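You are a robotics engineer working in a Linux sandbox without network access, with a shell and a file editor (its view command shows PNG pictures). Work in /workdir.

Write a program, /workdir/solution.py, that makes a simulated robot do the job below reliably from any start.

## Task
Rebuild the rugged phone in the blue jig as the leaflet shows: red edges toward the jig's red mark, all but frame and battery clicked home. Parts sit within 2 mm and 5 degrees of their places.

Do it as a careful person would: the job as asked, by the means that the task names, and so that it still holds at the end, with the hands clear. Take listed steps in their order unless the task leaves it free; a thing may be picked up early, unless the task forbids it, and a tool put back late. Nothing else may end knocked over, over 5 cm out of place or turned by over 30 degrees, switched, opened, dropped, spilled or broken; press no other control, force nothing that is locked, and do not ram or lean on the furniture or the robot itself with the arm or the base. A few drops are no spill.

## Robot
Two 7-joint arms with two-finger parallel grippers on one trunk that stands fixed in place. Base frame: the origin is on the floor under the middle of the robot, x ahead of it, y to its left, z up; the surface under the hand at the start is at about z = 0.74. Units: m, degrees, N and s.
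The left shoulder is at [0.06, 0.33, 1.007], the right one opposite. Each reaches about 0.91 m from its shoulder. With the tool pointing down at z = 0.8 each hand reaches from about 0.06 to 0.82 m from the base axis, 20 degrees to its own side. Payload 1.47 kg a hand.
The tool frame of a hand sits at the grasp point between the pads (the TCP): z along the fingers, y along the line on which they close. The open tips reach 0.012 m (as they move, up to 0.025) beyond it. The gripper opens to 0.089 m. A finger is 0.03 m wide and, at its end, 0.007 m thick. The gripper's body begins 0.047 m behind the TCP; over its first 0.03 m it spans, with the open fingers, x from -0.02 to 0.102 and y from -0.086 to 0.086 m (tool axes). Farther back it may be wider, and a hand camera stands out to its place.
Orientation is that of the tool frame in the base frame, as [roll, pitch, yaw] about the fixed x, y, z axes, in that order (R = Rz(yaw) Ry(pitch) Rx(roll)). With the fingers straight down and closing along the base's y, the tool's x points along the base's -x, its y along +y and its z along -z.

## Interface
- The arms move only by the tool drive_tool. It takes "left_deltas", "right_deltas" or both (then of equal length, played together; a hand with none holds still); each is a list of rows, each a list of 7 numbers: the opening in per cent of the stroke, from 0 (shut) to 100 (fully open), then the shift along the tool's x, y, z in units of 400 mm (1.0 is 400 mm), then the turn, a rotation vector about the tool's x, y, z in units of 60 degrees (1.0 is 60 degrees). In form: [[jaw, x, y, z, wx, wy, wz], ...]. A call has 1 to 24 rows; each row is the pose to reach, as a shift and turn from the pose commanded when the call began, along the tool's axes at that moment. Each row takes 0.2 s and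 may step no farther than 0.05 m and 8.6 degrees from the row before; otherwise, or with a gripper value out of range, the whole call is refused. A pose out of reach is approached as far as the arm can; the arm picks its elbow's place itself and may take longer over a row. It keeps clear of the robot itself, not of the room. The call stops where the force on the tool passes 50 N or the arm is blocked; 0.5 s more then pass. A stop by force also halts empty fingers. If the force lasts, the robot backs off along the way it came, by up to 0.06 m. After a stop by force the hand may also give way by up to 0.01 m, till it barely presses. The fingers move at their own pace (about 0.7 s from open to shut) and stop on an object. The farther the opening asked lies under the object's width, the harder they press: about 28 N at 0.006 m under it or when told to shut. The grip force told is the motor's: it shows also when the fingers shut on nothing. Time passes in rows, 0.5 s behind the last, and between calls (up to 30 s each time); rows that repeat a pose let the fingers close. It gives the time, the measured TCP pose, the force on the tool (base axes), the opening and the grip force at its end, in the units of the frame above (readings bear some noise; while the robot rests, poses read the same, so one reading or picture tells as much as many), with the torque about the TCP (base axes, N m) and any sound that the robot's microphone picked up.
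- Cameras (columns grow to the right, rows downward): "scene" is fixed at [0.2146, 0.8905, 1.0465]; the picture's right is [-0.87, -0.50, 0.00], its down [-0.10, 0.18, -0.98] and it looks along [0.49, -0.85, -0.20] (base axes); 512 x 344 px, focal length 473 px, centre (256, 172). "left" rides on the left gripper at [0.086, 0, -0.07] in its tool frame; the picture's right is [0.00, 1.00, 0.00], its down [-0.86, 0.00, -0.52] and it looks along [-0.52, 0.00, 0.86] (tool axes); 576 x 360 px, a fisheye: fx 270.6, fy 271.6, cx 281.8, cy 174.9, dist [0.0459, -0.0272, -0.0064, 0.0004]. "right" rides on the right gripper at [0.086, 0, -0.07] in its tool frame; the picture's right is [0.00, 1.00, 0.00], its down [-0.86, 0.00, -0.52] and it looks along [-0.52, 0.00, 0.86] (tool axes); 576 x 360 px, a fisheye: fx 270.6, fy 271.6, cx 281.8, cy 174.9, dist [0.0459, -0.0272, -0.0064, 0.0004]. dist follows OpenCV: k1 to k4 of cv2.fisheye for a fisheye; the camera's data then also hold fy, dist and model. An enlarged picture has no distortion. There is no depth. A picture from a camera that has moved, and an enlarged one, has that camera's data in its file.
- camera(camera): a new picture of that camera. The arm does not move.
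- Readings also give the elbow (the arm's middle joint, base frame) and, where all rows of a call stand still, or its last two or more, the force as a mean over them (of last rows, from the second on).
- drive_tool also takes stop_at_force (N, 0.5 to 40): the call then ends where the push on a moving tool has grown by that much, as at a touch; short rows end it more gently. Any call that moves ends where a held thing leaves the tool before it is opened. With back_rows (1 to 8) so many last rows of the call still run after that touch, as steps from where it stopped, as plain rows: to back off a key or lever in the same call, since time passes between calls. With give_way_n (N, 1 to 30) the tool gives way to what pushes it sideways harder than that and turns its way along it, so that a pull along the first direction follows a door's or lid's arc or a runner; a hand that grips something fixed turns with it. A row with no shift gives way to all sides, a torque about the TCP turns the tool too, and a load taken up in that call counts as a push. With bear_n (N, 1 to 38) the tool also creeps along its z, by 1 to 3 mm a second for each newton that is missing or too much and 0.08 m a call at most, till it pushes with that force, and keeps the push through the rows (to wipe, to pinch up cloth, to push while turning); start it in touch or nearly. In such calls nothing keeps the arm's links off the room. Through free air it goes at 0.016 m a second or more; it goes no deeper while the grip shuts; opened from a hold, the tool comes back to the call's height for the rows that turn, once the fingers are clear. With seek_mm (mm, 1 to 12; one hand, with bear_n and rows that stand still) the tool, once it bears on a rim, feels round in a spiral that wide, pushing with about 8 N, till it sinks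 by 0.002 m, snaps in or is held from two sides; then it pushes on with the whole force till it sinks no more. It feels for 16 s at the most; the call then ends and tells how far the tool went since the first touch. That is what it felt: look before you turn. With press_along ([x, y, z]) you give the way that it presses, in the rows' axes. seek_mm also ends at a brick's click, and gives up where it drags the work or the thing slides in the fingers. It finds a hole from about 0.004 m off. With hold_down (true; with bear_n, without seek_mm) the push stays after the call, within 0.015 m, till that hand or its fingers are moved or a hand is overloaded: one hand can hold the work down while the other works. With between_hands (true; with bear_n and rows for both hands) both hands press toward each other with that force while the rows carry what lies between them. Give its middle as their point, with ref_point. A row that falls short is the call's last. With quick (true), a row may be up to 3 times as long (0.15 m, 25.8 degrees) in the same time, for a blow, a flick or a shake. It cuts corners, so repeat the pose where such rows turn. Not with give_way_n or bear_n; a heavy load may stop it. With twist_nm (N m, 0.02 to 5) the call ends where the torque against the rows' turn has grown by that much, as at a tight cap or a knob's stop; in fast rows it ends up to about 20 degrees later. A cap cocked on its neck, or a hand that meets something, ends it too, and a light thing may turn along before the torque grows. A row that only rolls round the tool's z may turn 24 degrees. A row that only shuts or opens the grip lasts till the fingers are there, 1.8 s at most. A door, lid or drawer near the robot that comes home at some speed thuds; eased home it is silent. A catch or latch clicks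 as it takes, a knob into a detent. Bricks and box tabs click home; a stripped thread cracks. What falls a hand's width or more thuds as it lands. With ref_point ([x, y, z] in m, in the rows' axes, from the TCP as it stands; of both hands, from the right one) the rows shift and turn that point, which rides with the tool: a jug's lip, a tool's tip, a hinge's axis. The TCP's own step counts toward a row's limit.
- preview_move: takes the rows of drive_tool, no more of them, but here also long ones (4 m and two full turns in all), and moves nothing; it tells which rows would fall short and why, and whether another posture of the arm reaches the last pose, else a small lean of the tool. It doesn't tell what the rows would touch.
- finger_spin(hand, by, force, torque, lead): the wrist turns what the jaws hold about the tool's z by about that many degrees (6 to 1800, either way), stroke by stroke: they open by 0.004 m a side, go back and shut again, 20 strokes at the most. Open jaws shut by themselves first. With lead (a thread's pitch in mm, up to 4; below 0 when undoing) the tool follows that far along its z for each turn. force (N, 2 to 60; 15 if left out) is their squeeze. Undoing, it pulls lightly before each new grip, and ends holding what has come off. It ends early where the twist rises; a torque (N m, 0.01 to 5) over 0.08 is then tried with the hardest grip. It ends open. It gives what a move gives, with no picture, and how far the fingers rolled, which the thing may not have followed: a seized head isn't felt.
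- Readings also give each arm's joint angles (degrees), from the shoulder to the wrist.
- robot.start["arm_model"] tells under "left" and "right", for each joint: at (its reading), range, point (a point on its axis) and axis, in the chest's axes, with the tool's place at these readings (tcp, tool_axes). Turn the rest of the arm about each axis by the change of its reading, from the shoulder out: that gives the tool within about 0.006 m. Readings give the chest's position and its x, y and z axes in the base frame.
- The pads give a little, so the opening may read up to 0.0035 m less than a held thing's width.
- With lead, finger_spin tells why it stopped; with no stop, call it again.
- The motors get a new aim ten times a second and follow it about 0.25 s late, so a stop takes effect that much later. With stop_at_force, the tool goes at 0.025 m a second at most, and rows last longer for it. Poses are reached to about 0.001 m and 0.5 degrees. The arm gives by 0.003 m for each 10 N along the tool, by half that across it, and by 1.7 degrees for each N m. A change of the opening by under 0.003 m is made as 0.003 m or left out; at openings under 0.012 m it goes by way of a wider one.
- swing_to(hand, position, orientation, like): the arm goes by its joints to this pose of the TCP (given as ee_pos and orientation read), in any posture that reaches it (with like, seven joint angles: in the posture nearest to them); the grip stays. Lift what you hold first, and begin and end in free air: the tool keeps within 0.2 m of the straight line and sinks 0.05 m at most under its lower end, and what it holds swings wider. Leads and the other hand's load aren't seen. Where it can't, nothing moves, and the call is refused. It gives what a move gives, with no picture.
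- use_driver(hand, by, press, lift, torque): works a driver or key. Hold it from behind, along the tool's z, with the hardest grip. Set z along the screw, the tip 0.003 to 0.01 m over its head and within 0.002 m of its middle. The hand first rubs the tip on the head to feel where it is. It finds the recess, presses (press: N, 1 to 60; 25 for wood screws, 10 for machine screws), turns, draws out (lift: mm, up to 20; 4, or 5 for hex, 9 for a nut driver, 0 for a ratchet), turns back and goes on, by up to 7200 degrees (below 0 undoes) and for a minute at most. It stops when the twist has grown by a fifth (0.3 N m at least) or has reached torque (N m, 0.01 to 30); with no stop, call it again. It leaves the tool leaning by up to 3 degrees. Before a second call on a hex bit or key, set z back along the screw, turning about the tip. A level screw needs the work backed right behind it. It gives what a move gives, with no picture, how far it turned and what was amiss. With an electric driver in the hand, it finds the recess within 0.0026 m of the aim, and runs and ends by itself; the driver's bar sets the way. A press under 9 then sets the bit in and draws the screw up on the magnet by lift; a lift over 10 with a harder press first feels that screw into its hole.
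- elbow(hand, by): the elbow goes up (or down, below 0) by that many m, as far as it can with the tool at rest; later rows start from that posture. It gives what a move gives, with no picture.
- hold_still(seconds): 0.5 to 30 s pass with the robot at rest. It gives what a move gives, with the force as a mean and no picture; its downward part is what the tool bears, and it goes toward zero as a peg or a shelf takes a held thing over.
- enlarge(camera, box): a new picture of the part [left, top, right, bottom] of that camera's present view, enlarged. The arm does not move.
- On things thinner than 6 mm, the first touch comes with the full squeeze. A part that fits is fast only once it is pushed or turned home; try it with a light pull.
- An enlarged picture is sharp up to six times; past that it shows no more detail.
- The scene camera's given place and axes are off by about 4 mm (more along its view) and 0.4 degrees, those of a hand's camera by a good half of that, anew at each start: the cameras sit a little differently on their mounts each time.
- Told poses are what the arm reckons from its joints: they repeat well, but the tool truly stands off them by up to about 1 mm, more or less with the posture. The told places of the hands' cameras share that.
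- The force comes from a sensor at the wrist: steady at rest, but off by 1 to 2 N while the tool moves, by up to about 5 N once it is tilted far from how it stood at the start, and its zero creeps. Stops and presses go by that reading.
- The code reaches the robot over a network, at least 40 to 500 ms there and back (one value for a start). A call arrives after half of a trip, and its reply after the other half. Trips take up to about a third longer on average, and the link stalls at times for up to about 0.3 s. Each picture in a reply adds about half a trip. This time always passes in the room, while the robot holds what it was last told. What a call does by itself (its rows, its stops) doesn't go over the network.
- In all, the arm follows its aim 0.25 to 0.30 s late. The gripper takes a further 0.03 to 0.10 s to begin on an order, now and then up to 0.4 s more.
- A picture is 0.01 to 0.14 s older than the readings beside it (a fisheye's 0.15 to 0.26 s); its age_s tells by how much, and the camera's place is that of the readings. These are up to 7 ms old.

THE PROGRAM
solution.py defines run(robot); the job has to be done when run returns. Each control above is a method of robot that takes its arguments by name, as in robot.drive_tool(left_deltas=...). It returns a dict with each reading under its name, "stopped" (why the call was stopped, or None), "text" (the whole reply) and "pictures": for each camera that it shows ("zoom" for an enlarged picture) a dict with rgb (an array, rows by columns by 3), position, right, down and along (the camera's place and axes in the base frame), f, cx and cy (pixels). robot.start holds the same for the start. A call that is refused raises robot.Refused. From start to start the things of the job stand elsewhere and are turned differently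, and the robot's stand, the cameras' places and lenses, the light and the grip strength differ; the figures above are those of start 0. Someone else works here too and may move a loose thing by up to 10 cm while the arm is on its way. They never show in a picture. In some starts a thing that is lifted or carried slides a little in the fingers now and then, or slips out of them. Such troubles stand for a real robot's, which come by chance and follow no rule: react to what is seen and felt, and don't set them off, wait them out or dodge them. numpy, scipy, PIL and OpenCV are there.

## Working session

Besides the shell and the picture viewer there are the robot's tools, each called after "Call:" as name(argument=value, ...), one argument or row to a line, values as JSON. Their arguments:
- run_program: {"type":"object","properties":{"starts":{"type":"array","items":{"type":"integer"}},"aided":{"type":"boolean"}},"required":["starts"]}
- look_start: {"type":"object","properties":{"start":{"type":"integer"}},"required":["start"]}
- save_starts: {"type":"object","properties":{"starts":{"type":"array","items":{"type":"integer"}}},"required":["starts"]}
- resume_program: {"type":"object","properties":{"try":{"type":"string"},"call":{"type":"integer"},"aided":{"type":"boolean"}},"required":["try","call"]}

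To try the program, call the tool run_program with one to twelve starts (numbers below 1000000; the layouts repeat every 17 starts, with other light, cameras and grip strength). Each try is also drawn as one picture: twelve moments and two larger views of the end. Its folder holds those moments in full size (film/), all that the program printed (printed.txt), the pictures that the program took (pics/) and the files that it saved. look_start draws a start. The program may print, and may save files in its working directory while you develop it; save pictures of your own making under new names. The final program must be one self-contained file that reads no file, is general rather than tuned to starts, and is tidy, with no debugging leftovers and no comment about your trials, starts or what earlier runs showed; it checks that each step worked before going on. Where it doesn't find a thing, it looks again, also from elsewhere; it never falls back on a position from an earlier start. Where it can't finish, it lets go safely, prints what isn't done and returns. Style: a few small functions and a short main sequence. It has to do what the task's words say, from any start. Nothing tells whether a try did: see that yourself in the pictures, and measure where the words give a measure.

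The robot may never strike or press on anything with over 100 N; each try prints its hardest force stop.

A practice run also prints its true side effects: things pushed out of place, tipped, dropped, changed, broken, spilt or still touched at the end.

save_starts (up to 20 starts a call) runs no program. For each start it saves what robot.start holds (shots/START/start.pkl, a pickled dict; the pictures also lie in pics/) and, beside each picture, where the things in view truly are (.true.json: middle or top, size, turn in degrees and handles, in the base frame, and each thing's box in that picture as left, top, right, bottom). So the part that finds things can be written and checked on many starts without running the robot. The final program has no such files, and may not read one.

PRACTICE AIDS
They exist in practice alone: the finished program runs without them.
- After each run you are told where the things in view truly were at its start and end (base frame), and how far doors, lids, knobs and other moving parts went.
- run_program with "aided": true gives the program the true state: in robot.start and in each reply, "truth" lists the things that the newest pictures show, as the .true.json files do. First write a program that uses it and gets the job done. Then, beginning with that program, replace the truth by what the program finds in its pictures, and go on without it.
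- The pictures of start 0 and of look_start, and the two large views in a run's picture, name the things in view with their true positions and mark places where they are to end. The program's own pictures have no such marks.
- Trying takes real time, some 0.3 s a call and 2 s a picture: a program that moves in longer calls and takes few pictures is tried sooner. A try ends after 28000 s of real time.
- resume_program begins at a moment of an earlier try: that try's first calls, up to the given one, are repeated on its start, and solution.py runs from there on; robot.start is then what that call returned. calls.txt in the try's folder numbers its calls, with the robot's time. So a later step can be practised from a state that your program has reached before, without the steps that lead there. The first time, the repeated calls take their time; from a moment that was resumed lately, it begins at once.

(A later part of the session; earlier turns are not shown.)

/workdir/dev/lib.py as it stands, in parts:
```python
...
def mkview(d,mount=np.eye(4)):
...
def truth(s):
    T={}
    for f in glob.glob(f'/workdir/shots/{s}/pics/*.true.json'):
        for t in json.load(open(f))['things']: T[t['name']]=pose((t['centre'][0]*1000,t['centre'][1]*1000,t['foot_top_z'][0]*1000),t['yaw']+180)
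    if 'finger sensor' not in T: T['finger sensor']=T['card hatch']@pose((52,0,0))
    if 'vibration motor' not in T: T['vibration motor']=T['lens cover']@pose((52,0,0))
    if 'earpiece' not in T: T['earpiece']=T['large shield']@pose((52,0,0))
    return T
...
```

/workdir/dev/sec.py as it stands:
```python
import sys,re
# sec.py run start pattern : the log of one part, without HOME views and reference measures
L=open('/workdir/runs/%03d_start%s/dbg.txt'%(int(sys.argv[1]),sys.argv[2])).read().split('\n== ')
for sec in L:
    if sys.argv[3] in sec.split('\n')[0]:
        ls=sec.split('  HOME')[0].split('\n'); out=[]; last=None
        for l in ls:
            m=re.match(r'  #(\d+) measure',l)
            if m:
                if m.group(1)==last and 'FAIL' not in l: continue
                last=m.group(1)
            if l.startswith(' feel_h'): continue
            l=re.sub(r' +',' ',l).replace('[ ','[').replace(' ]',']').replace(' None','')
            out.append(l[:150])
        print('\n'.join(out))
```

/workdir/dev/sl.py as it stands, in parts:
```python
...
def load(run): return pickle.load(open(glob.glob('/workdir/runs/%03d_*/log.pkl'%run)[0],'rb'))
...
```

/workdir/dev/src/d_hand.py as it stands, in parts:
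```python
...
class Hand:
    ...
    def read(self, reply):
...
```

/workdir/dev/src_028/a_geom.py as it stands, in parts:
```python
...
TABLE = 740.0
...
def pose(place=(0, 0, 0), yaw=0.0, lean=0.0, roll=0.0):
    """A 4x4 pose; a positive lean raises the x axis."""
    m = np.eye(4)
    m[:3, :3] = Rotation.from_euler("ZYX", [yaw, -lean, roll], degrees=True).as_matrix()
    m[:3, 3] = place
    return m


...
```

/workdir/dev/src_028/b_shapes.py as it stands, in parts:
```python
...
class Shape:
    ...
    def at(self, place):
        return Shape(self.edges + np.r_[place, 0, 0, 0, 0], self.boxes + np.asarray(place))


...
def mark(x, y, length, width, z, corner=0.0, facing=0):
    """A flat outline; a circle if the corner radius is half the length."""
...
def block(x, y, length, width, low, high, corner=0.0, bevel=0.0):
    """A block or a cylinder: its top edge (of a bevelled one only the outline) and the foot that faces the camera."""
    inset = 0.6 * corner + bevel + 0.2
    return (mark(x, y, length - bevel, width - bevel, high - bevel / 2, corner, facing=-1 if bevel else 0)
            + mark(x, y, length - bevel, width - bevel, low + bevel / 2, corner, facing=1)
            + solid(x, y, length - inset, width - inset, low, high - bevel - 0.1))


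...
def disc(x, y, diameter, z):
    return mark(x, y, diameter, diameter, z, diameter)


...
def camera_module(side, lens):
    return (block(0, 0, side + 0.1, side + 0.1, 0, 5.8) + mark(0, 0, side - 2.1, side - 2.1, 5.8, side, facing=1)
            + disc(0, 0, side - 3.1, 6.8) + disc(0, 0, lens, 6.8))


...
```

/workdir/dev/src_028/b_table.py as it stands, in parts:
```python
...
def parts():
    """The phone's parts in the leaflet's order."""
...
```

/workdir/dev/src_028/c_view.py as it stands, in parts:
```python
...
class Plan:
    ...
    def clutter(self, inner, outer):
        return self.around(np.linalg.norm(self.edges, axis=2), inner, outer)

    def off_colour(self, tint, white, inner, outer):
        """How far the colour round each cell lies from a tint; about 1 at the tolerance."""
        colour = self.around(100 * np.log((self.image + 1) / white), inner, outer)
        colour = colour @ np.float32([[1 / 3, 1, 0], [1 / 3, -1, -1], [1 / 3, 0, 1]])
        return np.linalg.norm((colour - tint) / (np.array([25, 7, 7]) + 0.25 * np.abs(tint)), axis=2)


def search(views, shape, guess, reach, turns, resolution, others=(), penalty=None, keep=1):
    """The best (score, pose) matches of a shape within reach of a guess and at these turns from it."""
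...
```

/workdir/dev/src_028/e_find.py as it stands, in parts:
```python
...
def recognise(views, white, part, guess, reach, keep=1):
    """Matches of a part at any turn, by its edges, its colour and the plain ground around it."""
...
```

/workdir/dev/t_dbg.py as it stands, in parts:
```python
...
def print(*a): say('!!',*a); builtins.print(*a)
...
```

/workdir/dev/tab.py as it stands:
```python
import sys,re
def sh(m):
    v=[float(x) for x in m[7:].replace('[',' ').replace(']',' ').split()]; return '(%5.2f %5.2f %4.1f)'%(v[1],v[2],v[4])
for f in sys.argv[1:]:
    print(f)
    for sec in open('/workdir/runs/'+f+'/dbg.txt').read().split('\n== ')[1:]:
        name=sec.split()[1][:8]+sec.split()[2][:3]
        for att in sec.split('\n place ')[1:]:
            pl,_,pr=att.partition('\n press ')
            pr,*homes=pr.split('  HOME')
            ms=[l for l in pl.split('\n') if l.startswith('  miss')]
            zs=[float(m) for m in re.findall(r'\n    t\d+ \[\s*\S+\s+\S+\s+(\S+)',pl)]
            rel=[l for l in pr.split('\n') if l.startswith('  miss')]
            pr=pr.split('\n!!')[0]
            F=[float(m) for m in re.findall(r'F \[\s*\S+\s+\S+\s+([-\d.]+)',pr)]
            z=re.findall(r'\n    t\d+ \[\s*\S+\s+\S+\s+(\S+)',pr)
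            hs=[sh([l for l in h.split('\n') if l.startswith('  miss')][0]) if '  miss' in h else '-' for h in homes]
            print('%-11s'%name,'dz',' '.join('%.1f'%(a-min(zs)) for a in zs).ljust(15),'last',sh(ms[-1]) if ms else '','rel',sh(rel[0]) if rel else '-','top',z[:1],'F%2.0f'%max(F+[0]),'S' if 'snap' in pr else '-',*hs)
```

View /tmp/b.png

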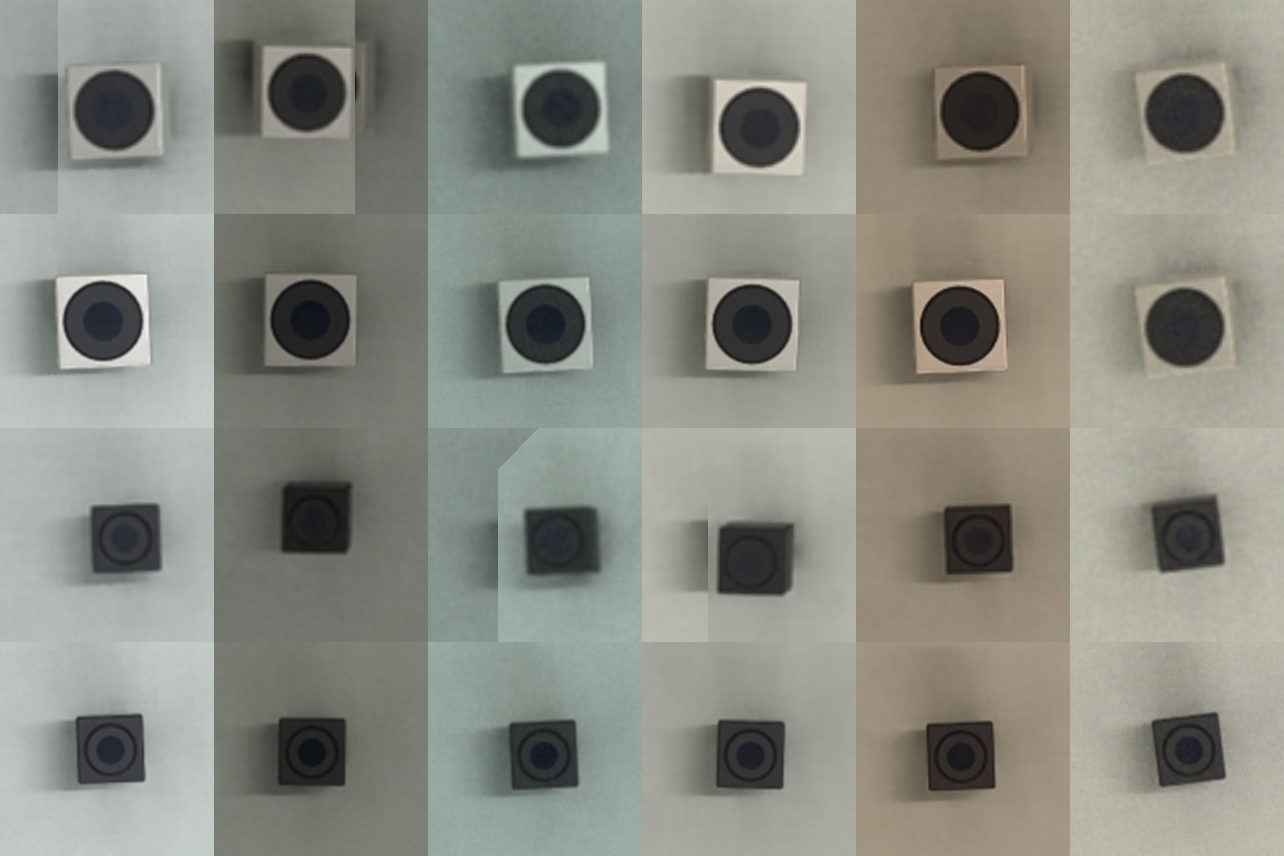

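View /tmp/a.png

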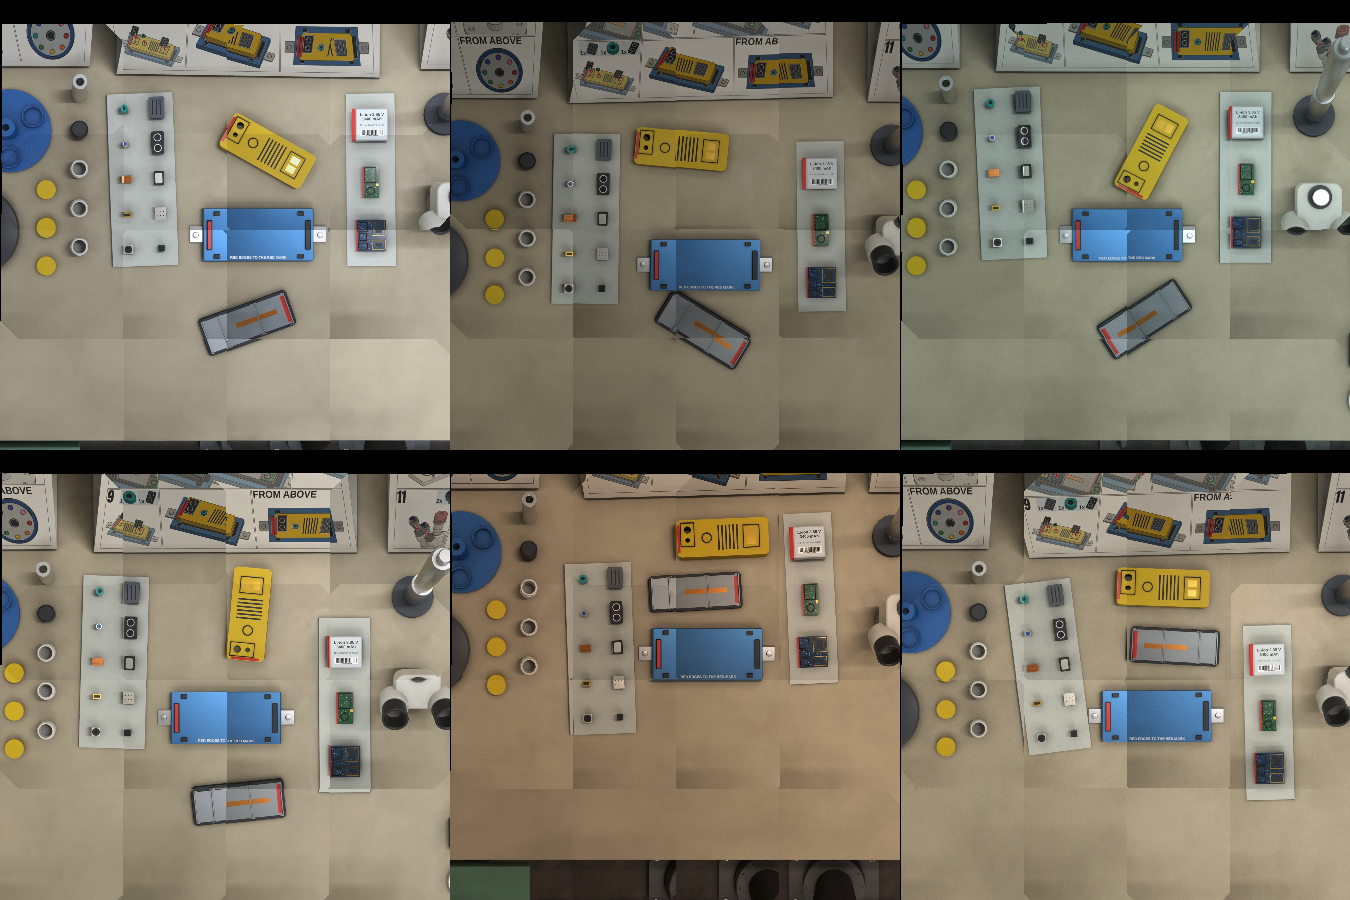

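```bash
cd /workdir/dev; python sec.py 33 1 battery | head -60; python sec.py 33 12 frame | head -70
```

```text
install thick battery t639 J [57. 36. -44. 106. 32. 51. 87.]
 rec all 0.86 [750. 32. 751. 90.] | 0.50 [555. 365. 751. -180.] | 0.49 [772. 21. 751. -90.] | 0.49 [425. 273. 751. 20.]
 rec #77 0.82 [750. 31. 751. 89.]
 stage thick battery t646 J [71. 19. -44. 106. -6. 34. 36.]
 pick thick battery t649 J [65. -38. -41. 148. -55. 45. 59.] -90 20
 t656 [755.9 30.5 788.9 -0.5 20.1 0.1] F [-0.1 0. 0.] w0.0 touch
 z 752.02
 #79 measure [749.12 30.83 752.08 90.43 -0. 0.01] d [-0.47 0.4 0.06 1.11] 0.73 0.79
 held [-16.01 0. -23.89 90. -0. 20.] w56.0
 t674 [438.3 181.2 768.7 -0.8 19.8 0.1] F [-0.2 0. -0.4] w56.0 touch
 rec #80 0.89 [431. 182. 740. 89.]
 pick thick battery t681 J [162. 46. -135. 153. 31. 35. 3.] 0.0
 t690 [431.1 181.2 773.6 88.6 0.1 -0.2] F [0.1 0.2 -0.4] w0.0 touch
 z 740.50
 #81 measure [431.88 180.59 740.59 88.97 -0.04 -0.] d [-1.1 -0.43 0.09 0.39] 0.77 0.91
 held [0.18 0. -27.11 0. -0. 0.] w50.0
 place thick battery t699 J [100. 35. -75. 139. 53. 45. 73.]
 t701 [437.2 181.4 804.8 89. -0.2 0.2] F [-0.1 -0.1 -0.8] w42.4 the held thing left the tool; the commanded pose is now the measured o
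!! thick battery: the hand was stopped on its way
 rec #82 0.81 [435. 181. 745. 88.]
 pick thick battery t708 J [160. 44. -135. 152. 31. 35. 3.] 0.0
 t717 [435.2 180.3 773.8 88.3 0.1 0.1] F [0.2 0.5 -0.1] w0.0 touch
 z 740.70
 #83 measure [434.76 179.94 740.78 88.84 -0.04 -0.] d [-0.77 0.72 0.08 0.59] 0.82 0.87
 held [0. 0. -27.02 0. -0. 0.] w50.0
 place thick battery t727 J [99. 36. -75. 139. 53. 45. 73.]
 #84 measure [575.27 198.74 767.08 89.65 -0.1 -0.13] d [0.04 0.13 -0. -0.05] 0.78 0.90
 miss 0.37 [-0.16 0.08 8. -0.39 -0.1 -0.14]
 t736 [576.1 199. 785.7 90.2 0.1 0.] F [0.3 0.4 0.] w50.0 touch
 #85 measure [575.52 199.63 759.88 89.8 0.16 0.04] d [0.54 0.45 1.2 -0.35] 0.72 0.98
 miss 0.97 [0.82 -0.2 0.64 -0.24 0.2 0.03]
 t740 [575.9 197.9 786. 90.2 0.1 0.] F [0.3 0.4 -0.4] w50.0 touch
 #86 measure [575.67 199.35 760.15 89.83 0.35 0.03] d [0.83 -0.35 -0.04 0.03] 0.80 0.94
 miss 0.53 [0.48 -0.02 1.08 -0.11 0.37 0.02]
 t744 [575.3 197.1 787.9 90.2 0.1 0.] F [0.1 0.3 -1.2] w50.0 touch
 #87 measure [575.24 198.17 762. 89.91 0.26 0.03] d [-0.38 -0.17 -0.04 0.08] 0.73 0.88
 miss 0.35 [0.1 0.26 2.83 -0.14 0.27 0.01]
 t750 [575.9 197.1 786. 90.2 0.1 0.] F [0.1 0.5 -0.5] w50.0 touch
 #88 measure [575.74 198.09 760.04 89.86 0.24 0.05] d [-0.09 0.1 -0.06 -0.05] 0.78 0.88
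 miss 0.33 [0.16 -0.15 0.8 -0.21 0.28 0.03]
 press thick battery t753 J [69. 46. -63. 110. 50. 57. 72.]
 #89 measure [576. 197.53 759.3 89.94 -0.02 -0.04] d [-0.39 -0.41 0.06 -0.13] 0.85 0.95
 miss 0.54 [-0.44 -0.3 0.14 0.01 -0.03 -0.07]
 t760 [576.1 197.9 792. 90. 0.1 -0.] F [0. 0.3 -0.1] w0.0 touch

install screen frame t81 J [8. 27. 5. 100. -3. 53. -76.]
 rec all 0.70 [726. 230. 740. -87.] | 0.30 [728. 186. 740. 94.] | 0.29 [674. -24. 740. -177.] | 0.28 [866. 554. 740. -90.]
 rec #21 0.81 [725. 230. 740. -86.]
 pick screen frame t88 J [13. 0. -2. 125. -13. 25. 22.] 0.0
 t98 [724.7 230.2 770.1 -86.1 0.1 -0.] F [-0.2 0.5 0.4] w0.0 touch
 z 740.00
 #22 measure [725.93 228.72 739.97 -86.61 0. 0.01] d [1.35 1.05 -0.03 -0.3] 0.86 0.94
 held [0.04 0. -22.63 0. -0. 0.] w60.0
 place screen frame t108 J [4. 54. 7. 69. -6. 58. -75.]
 t113 [663.7 217.4 793.1 22.5 0.1 -0.2] F [0.1 0.5 -0.1] w52.8 the held thing left the tool; the commanded pose is now the measured o
!! screen frame: the hand was stopped on its way
 rec #23 0.73 [671. 220. 751. 8.]
 pick screen frame t120 J [31. 1. -18. 124. -15. 25. 24.] 0.0
 t128 [671.3 219.3 781.9 7.8 -0.1 -0.] F [-0.2 0.6 0.4] w0.0 touch
 z 751.80
 #24 measure [669.74 218.02 751.77 7.13 -8.11 1.32] d [-1.49 -1.54 -0.03 -0.69] 0.45 0.82
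 held [-0.03 0. -22.13 0. -0. 0.] w60.0
 place screen frame t138 J [19. 42. -11. 89. 10. 51. 12.]
 t142 [624.5 210. 793.5 90.5 -0. -0.1] F [0.2 0.5 0.7] w53.2 the held thing left the tool; the commanded pose is now the measured o
!! screen frame: the hand was stopped on its way
 rec #25 0.79 [633. 218. 751. 74.]
 pick screen frame t150 J [40. 1. -27. 124. -15. 26. 25.] 0.0
 t159 [632.9 218.3 785.4 74. -0. -0.2] F [0. 0.7 0.] w0.0 touch
 z 755.30
 #26 measure [633.94 216.84 754.68 73.59 1.89 0.3] d [-1.19 -1.38 -0.62 -0.51] 0.75 0.95
 held [0.19 0. -22.02 0. -0. 0.] w60.0
 place screen frame t169 J [32. 37. -25. 99. 20. 48. 72.]
 #27 measure [624.38 209.81 759.81 90. 0.58 -0.08] d [-0.24 -0.34 0.03 -0.1] 0.69 0.88
 miss 1.04 [-0.66 0.5 7.88 -0.16 0.6 -0.08]
 t178 [624.8 210.8 776.1 90. -0.5 -0.3] F [-0.3 0.5 -0.1] w60.0 touch
 #28 measure [625.19 210.69 754.17 89.98 0.77 -0.22] d [0.13 0.06 0.05 0.07] 0.74 0.90
 miss 0.68 [0.17 -0.47 2.22 -0.14 0.78 -0.22]
 t184 [624.8 211. 776.2 90. -0.5 -0.1] F [-0.4 0.7 0.2] w60.0 touch
 #29 measure [624.72 211.22 754.24 90.06 1.12 0.1] d [0.33 0.4 -0.03 0.09] 0.83 0.96
 miss 0.59 [0.51 -0.01 2.35 -0.07 1.14 0.09]
 t189 [624.6 210.1 777. 90. 0.2 -0.1] F [-0.5 0.5 0.2] w60.0 touch
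 #30 measure [624.46 210.76 755. 90.04 1.89 0.2] d [0.17 0.06 -0.06 -0.02] 0.85 0.99
 miss 0.29 [0.13 0.03 3.09 -0.12 1.92 0.2]
 t194 [625. 209.9 776.7 90. -0. -0.2] F [-0.1 0.6 0.] w60.0 touch
 #31 measure [624.98 210.62 754.6 90.07 1.63 0.2] d [0.14 -0.08 -0.1 0.03] 0.85 0.99
 miss 0.56 [-0.04 -0.41 2.78 -0.11 1.68 0.2]
 press screen frame t198 J [36. 36. -28. 101. 22. 47. 88.]
 #32 measure [624.9 210.28 751.8 90.05 -0.18 0.08] d [-0.38 -0.32 -0.02 -0.13] 0.90 0.99
 miss 0.48 [-0.06 -0.36 -0.08 -0.09 -0.14 0.07]
 t205 [624.7 210.1 782.2 90. -0. -0.1] F [-1.1 0.6 1.8] w0.0 touch
```

```bash
cd /workdir/dev; python tab.py 033_start1 033_start6 033_start9 033_start16 033_start12
```

```text
033_start1
screenfra   dz 0.0             last ( 0.15 -0.03 -0.2) rel ( 0.19  0.15 -0.2) top ['783.'] F 1 -
logicboa    dz 0.0             last (-0.11 -0.10  0.2) rel (-0.29 -0.37  0.1) top ['789.3'] F21 S
chargingboa dz 0.0             last ( 0.24  0.12  0.2) rel (-0.22  0.13 -0.2) top ['789.1'] F15 S
widecam     dz 0.0             last ( 0.47 -0.27 -0.1) rel ( 0.01 -0.28 -1.5) top ['793.7'] F 9 S
earpiecet29 dz 0.0             last (-0.43  0.42  0.4) rel (-0.10  0.38 -0.5) top ['793.6'] F 4 S
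maincam     dz 0.0             last ( 0.02  0.12  0.4) rel (-0.02  0.25 -0.1) top ['793.9'] F14 S
largeshi    dz 0.0             last (-0.22 -0.14  0.1) rel (-0.00 -0.16 -0.0) top ['792.'] F10 S
smallshi    dz 0.0             last ( 0.39 -0.30  0.1) rel ( 0.13 -0.08  0.2) top ['792.1'] F12 S
vibratiomot dz 0.3 0.0         last ( 0.29 -0.32  0.2) rel ( 0.46 -0.13  0.0) top ['793.2'] F12 S
loudspeat58 dz 0.0             last ( 0.32  0.62  0.3) rel ( 0.33 -1.25 -0.1) top ['794.2'] F12 S
thickbat    dz 31.0 0.0        last  rel - top [] F 0 -
thickbat    dz 0.0 0.3 2.2 0.3 last ( 0.16 -0.15 -0.2) rel (-0.44 -0.30  0.0) top ['792.'] F 0 -
backshe     dz 0.0             last (-0.24 -0.42 -0.1) rel ( 0.06  0.03 -0.1) top ['796.5'] F21 S
lenscov     dz 0.0             last ( 0.57 -0.24  0.1) rel ( 0.09 -0.39  0.3) top ['800.8'] F18 S
fingersen   dz 0.0             last (-0.06 -0.35  0.3) rel ( 0.33 -0.27 -0.2) top ['802.'] F12 S
cardhat     dz 0.0             last (-0.50  0.15 -0.0) rel (-0.52 -0.01 -0.0) top ['801.8'] F13 S
033_start6
screenfra   dz 1.4 1.2 0.0 0.4 last (-0.41 -0.35  0.1) rel (-0.51 -0.03  0.0) top ['782.1'] F 1 -
logicboa    dz 0.0             last ( 0.71 -0.46 -0.1) rel ( 0.42 -0.27 -0.0) top ['788.3'] F19 S
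chargingboa dz 0.0             last (-0.02  0.14  0.0) rel ( 0.04  0.17  0.3) top ['788.2'] F23 S
widecam     dz 0.0             last ( 0.03 -0.23  0.1) rel (-0.36 -0.21 -0.6) top ['792.8'] F 9 S
earpiecet35 dz 0.0             last ( 0.49 -0.63  0.3) rel ( 0.15 -0.57  0.5) top ['792.7'] F12 S
maincam     dz 0.0             last (-0.35  0.65  0.2) rel (-0.26  0.32  0.4) top ['793.1'] F 8 S
largeshi    dz 0.0             last (-0.69  0.22  0.2) rel (-0.32 -0.15  0.1) top ['791.3'] F15 S
smallshi    dz 0.0             last ( 0.42 -0.01 -0.1) rel ( 0.09 -0.32  0.0) top ['791.4'] F12 S
vibratiomot dz 0.0             last (-0.16 -0.51  0.1) rel ( 0.22 -0.07 -0.3) top ['792.3'] F13 S
loudspeat67 dz 0.0             last ( 0.07 -0.24  0.1) rel ( 0.10 -0.42  0.3) top ['793.2'] F 7 S
thickbat    dz 1.6 0.0         last ( 0.13 -0.37 -0.1) rel ( 0.48 -0.22  0.0) top ['791.2'] F 0 -
backshe     dz 0.0 0.0 0.0     last ( 0.05  0.24 -0.2) rel ( 0.43  0.23 -0.2) top ['796.7'] F29 S
lenscov     dz 0.0             last ( 0.22 -0.49 -0.2) rel (-0.04 -0.40 -0.2) top ['801.1'] F19 S
fingersen   dz 0.0             last (-0.06  0.35 -0.1) rel (-0.34  0.33  0.0) top ['800.9'] F12 S
cardhat     dz 0.0             last ( 0.44 -0.48  0.1) rel (-0.22  0.01  0.0) top ['801.'] F21 S
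033_start9
screenfra   dz 0.1 0.0         last ( 0.19 -0.43  0.1) rel ( 0.17 -0.56  0.0) top ['781.9'] F 0 -
logicboa    dz 0.0             last ( 0.34 -0.56 -0.3) rel ( 0.11 -0.57 -0.2) top ['788.1'] F16 S
chargingboa dz 0.1 0.2 0.0     last (-0.22 -0.21 -0.1) rel ( 0.75 -0.08 -0.1) top ['787.9'] F14 S
widecam     dz 0.0             last ( 0.05 -0.10  0.1) rel (-0.09 -0.09 -1.7) top ['792.7'] F10 S
earpiecet37 dz 0.0             last ( 0.02 -0.21  0.1) rel ( 0.32 -0.18  0.2) top ['792.5'] F 9 S
maincam     dz 0.0             last ( 0.31 -0.36  0.2) rel ( 0.33 -0.26 -0.0) top ['792.9'] F13 S
largeshi    dz 0.0 2.1 0.2 1.9 last ( 1.30 -0.55 -0.1) rel (-0.12  0.11 -0.2) top ['791.8'] F13 S
smallshi    dz 0.0             last (-0.15 -0.13 -0.2) rel ( 0.38 -0.01  0.1) top ['791.7'] F 9 S
vibratiomot dz 0.4 0.0 0.3 0.1 last ( 0.43  0.29  0.2) rel ( 0.62  0.07  0.1) top ['792.7'] F 8 S
loudspeat72 dz 0.0             last (-0.07 -0.07  0.1) rel (-0.05 -0.86  0.2) top ['793.9'] F 8 S
thickbat    dz 2.5 0.0         last (-0.08 -0.37 -0.3) rel (-0.12 -0.50 -0.2) top ['791.6'] F 0 -
backshe     dz 0.0             last ( 0.00  0.16  0.1) rel ( 0.83  0.00  0.1) top ['797.'] F28 S
lenscov     dz 0.0             last ( 0.22 -0.24 -0.4) rel (-0.29 -0.21 -0.2) top ['801.7'] F16 S
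fingersen   dz 0.0             last ( 0.12 -0.28  0.2) rel ( 0.17 -0.37  0.0) top ['801.3'] F11 S
cardhat     dz 0.0             last (-0.28 -0.07 -0.1) rel (-0.34 -0.38  0.2) top ['800.8'] F16 S
033_start16
screenfra   dz 0.0             last (-0.61  0.14  0.2) rel (-0.68  0.25  0.2) top ['782.1'] F 0 -
logicboa    dz 0.0             last ( 0.28  0.07 -0.1) rel ( 0.14  0.20 -0.1) top ['788.5'] F26 S
chargingboa dz 0.0 0.0 0.0     last (-0.07 -0.11 -0.1) rel ( 0.16 -0.05  0.4) top ['788.6'] F15 S
widecam     dz 0.0             last ( 0.43  0.01  0.1) rel ( 0.00 -0.07 -1.0) top ['793.3'] F13 S
earpiecet37 dz 0.0             last ( 0.05 -0.67  0.3) rel (-0.29 -0.18  0.1) top ['792.9'] F12 S
maincam     dz 0.0             last ( 0.17 -0.19  0.1) rel ( 0.24 -0.20  0.5) top ['793.'] F12 S
largeshi    dz 0.0             last (-0.00 -0.04  0.5) rel (-0.30 -0.33  0.3) top ['791.4'] F14 S
smallshi    dz 0.0             last (-0.27  0.33  0.1) rel (-0.33  0.00 -0.0) top ['791.3'] F14 S
vibratiomot dz 0.0             last (-0.06 -0.21 -0.1) rel (-0.04 -0.19 -0.3) top ['792.3'] F10 S
loudspeat69 dz 0.0             last (-0.28 -0.21 -0.1) rel (-0.03 -0.03  0.2) top ['793.2'] F 8 S
thickbat    dz 0.0             last ( 0.37 -0.30  0.0) rel ( 0.33 -0.47  0.1) top ['791.2'] F 1 -
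backshe     dz 0.2 0.0         last ( 0.06 -0.16  0.3) rel ( 0.29 -0.24  0.2) top ['796.4'] F19 S
lenscov     dz 0.0             last ( 0.28 -0.29 -0.1) rel (-0.08 -0.02 -0.1) top ['801.1'] F19 S
fingersen   dz 0.0             last ( 0.16 -0.26 -0.1) rel (-0.63 -0.21 -0.1) top ['801.3'] F 8 S
cardhat     dz 0.0             last ( 0.49 -0.23  0.3) rel (-0.94 -0.12 -0.0) top ['801.1'] F23 S
033_start12
screenfra   dz 11.2 0.0        last  rel - top [] F 0 -
screenfra   dz 8.1 0.0         last  rel - top [] F 0 -
screenfra   dz 0.0 0.1 0.9 0.6 last (-0.04 -0.41 -0.1) rel (-0.06 -0.36 -0.1) top ['782.2'] F 2 -
logicboa    dz 0.0             last ( 0.00 -0.46 -0.3) rel (-0.18 -0.55 -0.3) top ['788.5'] F30 S
chargingboa dz 0.0 0.0 0.1     last ( 0.07 -0.16 -0.3) rel ( 0.66 -0.07  0.2) top ['788.'] F 9 S
widecam     dz 0.0             last ( 0.09 -0.00  0.0) rel (-0.06  0.01 -1.0) top ['792.7'] F13 S
earpiecet44 dz 0.0             last (-0.07 -0.29  0.2) rel (-0.11 -0.52  0.5) top ['792.2'] F15 S
maincam     dz 0.0             last (-0.07  0.12  0.0) rel (-0.00 -0.34  0.5) top ['792.4'] F14 S
largeshi    dz 0.0             last (-0.08  0.13  0.3) rel (-0.23 -0.28  0.3) top ['790.7'] F 6 S
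smallshi    dz 0.0             last (-0.18  0.30 -0.1) rel (-0.15 -0.04 -0.1) top ['790.7'] F10 S
vibratiomot dz 0.0             last ( 0.24 -0.04 -0.1) rel (-0.09  0.00  0.1) top ['791.8'] F12 S
loudspeat73 dz 0.0             last ( 0.31 -0.19  0.2) rel ( 0.20 -0.30  0.2) top ['792.8'] F 9 S
thickbat    dz 0.0             last ( 0.44 -0.27 -0.1) rel ( 0.31 -0.29  0.1) top ['791.'] F 0 -
backshe     dz 0.0             last ( 0.06 -0.27  0.0) rel (-0.09 -0.24  0.0) top ['796.6'] F30 S
lenscov     dz 0.0             last ( 0.12 -0.09  0.1) rel (-0.94 -0.12 -0.3) top ['801.3'] F16 S
fingersen   dz 0.0             last (-0.18 -0.24 -0.4) rel (-0.39 -0.26  0.1) top ['801.2'] F11 S
cardhat     dz 0.0             last (-0.05 -0.16  0.3) rel (-0.42 -0.47  0.3) top ['801.1'] F24 S
```

```bash
cd /workdir/dev; nproc; ls -la ../runs/*/log.pkl | awk '{print $5,$9}' | tail -40; python - <<'E'
f='src/b_shapes.py'
s=open(f).read()
a='''    return (block(0, 0, side + 0.1, side + 0.1, 0, 5.8) + mark(0, 0, side - 2.1, side - 2.1, 5.8, side, facing=1)
            + disc(0, 0, side - 3.1, 6.8) + disc(0, 0, lens, 6.8))
'''
b='''    return block(0, 0, side + 0.1, side + 0.1, 0, 5.8) + disc(0, 0, side - 2, 6) + disc(0, 0, side - 3.1, 6.8) + disc(0, 0, lens, 6.8)
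'''
assert a in s
open(f,'w').write(s.replace(a,b))
E
cat > sv.py <<'E'
from lib import *
import sys,os
from multiprocessing import Pool
cv2.setNumThreads(1)
JX={0:576,1:575,4:525,6:525,8:576,9:576,11:575,12:626,13:525,14:626,16:525}
def getviews(run,s):
    L=pickle.load(open('/workdir/runs/%03d_start%d/log.pkl'%(run,s),'rb'))[:16]
    for d in L:
        if d['rgb'].ndim<3: d['rgb']=cv2.imdecode(d['rgb'],1)
    return [mkview(d) for d in L]
def job(a):
    run,s=a; V=getviews(run,s); T=truth(s%17); white=np.median([np.median(v.image,axis=(0,1)) for v in V],axis=0); out=[]
    for p in parts():
        if len(sys.argv)>1 and not any(k in p.name for k in sys.argv[1:]): continue
        mid=pose((590,260,TABLE+(0 if p.radius>60 else 11)),90)
        m=recognise(V,white,p,mid,330,keep=12)
        t=[sc for sc,at in m if np.linalg.norm((at-T[p.name])[:2,3])<9]
        f=[(sc,at) for sc,at in m if np.linalg.norm((at-T[p.name])[:2,3])>=9]
        fz=[(sc,at) for sc,at in f if at[0,3]<JX[s%17]+270]
        out.append((p.name,t[0] if t else 0,f[0][0],fz[0][0] if fz else 0))
    return out
if __name__=='__main__':
    J=[(33,s) for s in (1,6,9,16,12,13)]+[(28,14),(28,13),(25,4)]+[(19,s) for s in (1,11,14,16,6,8,9)]
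    R=Pool(4).map(job,J)
    for i in range(len(R[0])):
        print('%-16s'%R[0][i][0],' '.join('%2.0f/%2.0f/%2.0f'%tuple(100*np.array(r[i][1:])) for r in R))
E
time python sv.py
```

```text
2
9958940 ../runs/009_start13/log.pkl
2987793 ../runs/010_start13/log.pkl
11950691 ../runs/011_start13/log.pkl
15934175 ../runs/012_start13/log.pkl
12946565 ../runs/013_start13/log.pkl
15933825 ../runs/015_start13/log.pkl
7967080 ../runs/016_start13/log.pkl
7967080 ../runs/017_start13/log.pkl
7967080 ../runs/018_start13/log.pkl
15933791 ../runs/019_start0/log.pkl
15933791 ../runs/019_start1/log.pkl
15933791 ../runs/019_start11/log.pkl
15933791 ../runs/019_start14/log.pkl
15933791 ../runs/019_start16/log.pkl
15933791 ../runs/019_start6/log.pkl
15933791 ../runs/019_start8/log.pkl
15933791 ../runs/019_start9/log.pkl
5625807 ../runs/020_start4/log.pkl
4305524 ../runs/022_start4/log.pkl
6066090 ../runs/024_start4/log.pkl
21946886 ../runs/025_start14/log.pkl
19194373 ../runs/025_start4/log.pkl
37868507 ../runs/028_start13/log.pkl
38615909 ../runs/028_start14/log.pkl
20491097 ../runs/033_start1/log.pkl
17297874 ../runs/033_start12/log.pkl
10922914 ../runs/033_start13/log.pkl
16024450 ../runs/033_start16/log.pkl
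16890092 ../runs/033_start6/log.pkl
21550326 ../runs/033_start9/log.pkl
screen frame     71/31/31 65/32/31 69/31/31 70/32/32 70/34/34 75/31/31 72/33/33 75/31/31 73/33/32 72/31/31 71/34/34 72/31/31 70/30/30 64/32/32 69/29/29 69/30/30
logic board      50/17/17 51/23/23 52/23/23 53/26/26 54/21/21 53/24/24 55/20/20 53/23/23 53/23/23 50/17/17 52/23/23 53/21/21 54/27/27 52/23/23 53/23/23 53/24/24
charging board   64/24/24 57/28/28 60/30/30 61/32/32 65/27/27 58/31/31 57/27/27 59/30/30 59/31/31 64/24/24 62/31/31 57/25/25 61/33/33 58/28/28 61/35/35 62/31/31
wide camera      52/40/22 44/44/ 0 37/39/25 38/40/ 0 52/22/22 47/43/ 0 46/23/23 46/42/ 0 38/43/22 52/41/21 48/39/23 45/22/22 37/39/ 0 44/44/ 0 49/36/25 37/39/25
earpiece         68/43/43 61/30/30 70/26/26 70/37/37 64/22/22 70/26/20 71/23/23 70/26/18 61/38/38 70/38/38 70/18/18 68/27/27 72/33/33 62/34/34 71/29/29 71/25/25
main camera      52/48/42 62/42/37 67/40/40 63/40/37 54/38/38 50/41/38 47/37/37 51/41/37 44/42/36 50/47/41 57/36/36 48/36/36 62/40/37 62/42/37 65/36/36 67/39/39
large shield     61/44/44 56/39/39 49/37/37 52/46/46 63/41/41 64/43/43 58/38/38 65/40/40 57/43/43 57/44/44 64/52/52 61/39/39 53/44/44 56/40/40 55/43/43 48/40/40
small shield     40/20/20 42/27/27 58/17/17 62/22/22 62/19/19 57/18/18 58/14/14 57/19/19 48/20/20 37/21/21 55/21/21 59/14/14 65/21/21 40/26/26 64/17/17 59/17/17
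vibration motor  40/12/12 72/21/12 70/16/16 76/18/ 9 63/14/14 49/21/13 50/ 9/ 9 51/21/13 48/22/13 40/11/11 61/ 9/ 9 50/ 8/ 8 77/19/ 9 70/22/14 71/19/19 72/15/15
loudspeaker      78/32/32 81/43/36 66/34/34 73/37/37 84/39/39 84/38/36 78/40/40 86/39/36 78/37/37 80/34/34 81/31/31 78/37/37 73/36/36 82/43/36 58/37/37 62/34/34
thick battery    87/50/50 80/48/48 82/55/55 75/69/69 77/61/61 79/54/54 84/64/64 80/55/55 83/67/67 87/50/50 82/64/64 82/64/64 74/67/67 79/48/48 80/66/66 83/54/54
back shell       59/25/25 57/26/26 61/24/24 57/27/27 57/21/21 57/26/26 56/24/24 57/27/27 59/23/23 59/26/26 57/22/22 56/24/24 58/28/28 57/26/26 53/20/20 61/24/24
lens cover       75/35/35 76/36/36 64/29/27 74/33/33 74/34/34 78/32/32 71/31/31 77/33/33 76/31/31 74/34/34 72/30/30 72/31/31 76/31/31 75/36/36 63/28/28 66/29/28
finger sensor    48/37/12 55/28/11 81/42/14 83/26/21 83/ 9/ 9 70/29/ 9 80/10/10 69/29/ 9 84/23/12 51/36/12 79/39/ 9 79/ 9/ 9 76/26/22 61/27/12 84/36/25 80/42/13
card hatch       66/36/36 69/34/34 63/41/41 64/44/44 67/38/34 67/35/35 72/37/37 67/34/34 68/41/41 65/36/36 68/39/39 71/37/37 66/43/43 69/34/34 67/43/43 67/42/42
real	5m47.999s
user	11m14.594s
sys	0m10.965s
```

```bash
cd /workdir/dev; cat > sv2.py <<'E'
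from sv import *
import time
def recognise1(view, white, part, guess, reach, keep, k):
    resolution = np.clip(part.radius / 28, 0.6, 2.0) * k
    step = np.degrees(2 * resolution / part.radius)
    def penalty(plan):
        own = plan.off_colour(part.tint, white, 0, 0.4 * min(part.size[:2]))
        ring = part.radius + 3, part.radius + 9
        ground = 0.1 * np.clip(plan.off_colour((-3, -2, 3), white, *ring) - 0.7, 0, 1) + 0.4 * plan.clutter(*ring)
        return 0.3 * np.clip(own - 0.7, 0, 1.5) + ground * (part.radius < 25)
    turns = np.arange(-part.period / 2, part.period / 2, step)
    return search([view], part.shape, guess, reach, turns, resolution, penalty=penalty, keep=keep)
P=[(x,y) for i, x in enumerate((330, 500, 670, 840)) for y in (505, 340, 175, 10)[::(-1) ** i]]
def job(a):
    run,s=a; V=getviews(run,s); T=truth(s%17); white=np.median([np.median(v.image,axis=(0,1)) for v in V],axis=0); out=[]
    for p in parts():
        t0=time.process_time()
        m=sorted([q for v,xy in zip(V,P) for q in recognise1(v,white,p,pose((*xy,TABLE+(0 if p.radius>60 else 11)),90),90,3,1 if p.radius>12 else 0.75)],key=lambda q:-q[0])
        t=[sc for sc,at in m if np.linalg.norm((at-T[p.name])[:2,3])<9]
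        f=[(sc,at) for sc,at in m if np.linalg.norm((at-T[p.name])[:2,3])>=max(9,p.radius)]
        fz=[(sc,at) for sc,at in f if at[0,3]<JX[s%17]+270]
        out.append((p.name,t[0] if t else 0,f[0][0],fz[0][0] if fz else 0,time.process_time()-t0))
    return out
if __name__=='__main__':
    J=[(33,s) for s in (1,6,9,16,12,13)]+[(28,14),(25,4)]
    R=Pool(2).map(job,J)
    for i in range(len(R[0])):
        print('%-16s'%R[0][i][0],' '.join('%2.0f/%2.0f/%2.0f'%tuple(100*np.array(r[i][1:4])) for r in R),'%.1fs'%R[0][i][4])
E
time python sv2.py
```

```text
screen frame     70/31/31 64/38/34 68/30/30 68/31/28 69/31/31 78/33/30 77/33/33 62/35/32 7.4s
logic board      49/19/19 53/18/14 53/16/16 52/14/14 53/14/14 52/13/12 54/16/16 53/15/15 11.5s
charging board   67/ 8/ 5 44/12/ 2 63/ 9/ 9 59/18/-0 66/26/26 59/13/ 3 59/29/29 58/ 8/ 1 8.0s
wide camera      58/42/21 53/42/28 44/36/28 53/41/27 58/24/24 55/40/24 55/24/24 40/43/26 5.9s
earpiece         78/35/35 69/28/28 77/24/24 73/35/35 71/31/31 70/27/22 75/29/29 74/26/26 10.4s
main camera      54/45/40 65/38/37 69/38/38 64/37/37 56/36/36 52/39/36 53/37/37 58/39/38 9.0s
large shield     56/45/45 52/42/42 65/43/43 54/48/48 60/41/41 60/43/43 60/38/38 56/44/44 10.7s
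small shield     66/28/28 68/28/28 61/28/28 67/29/29 66/22/22 65/20/20 67/16/16 63/21/21 14.3s
vibration motor  81/19/19 81/17/12 78/13/13 82/19/ 9 68/16/16 75/20/16 49/12/12 79/22/22 2.0s
loudspeaker      80/41/41 83/37/37 77/38/38 76/39/39 85/37/37 84/38/38 80/37/37 79/38/38 5.8s
thick battery    82/61/61 79/55/55 84/57/57 82/57/57 78/58/58 74/56/56 79/63/63 80/69/69 5.2s
back shell       61/14/ 8 41/16/ 8 62/19/ 8 57/19/ 6 57/ 6/ 6 63/17/ 6 57/ 6/ 6 59/14/ 7 13.0s
lens cover       74/24/24 73/36/36 75/28/28 76/33/33 74/27/27 77/27/27 71/28/28 74/29/29 5.2s
finger sensor    78/24/10 83/22/11 73/28/14 84/21/21 87/ 7/ 7 86/24/ 9 81/ 5/ 5 88/20/11 2.2s
card hatch       65/34/30 67/30/29 68/35/28 69/34/34 68/36/26 65/28/23 68/33/29 69/31/28 5.2s
real	8m1.308s
user	15m38.288s
sys	0m7.819s
```

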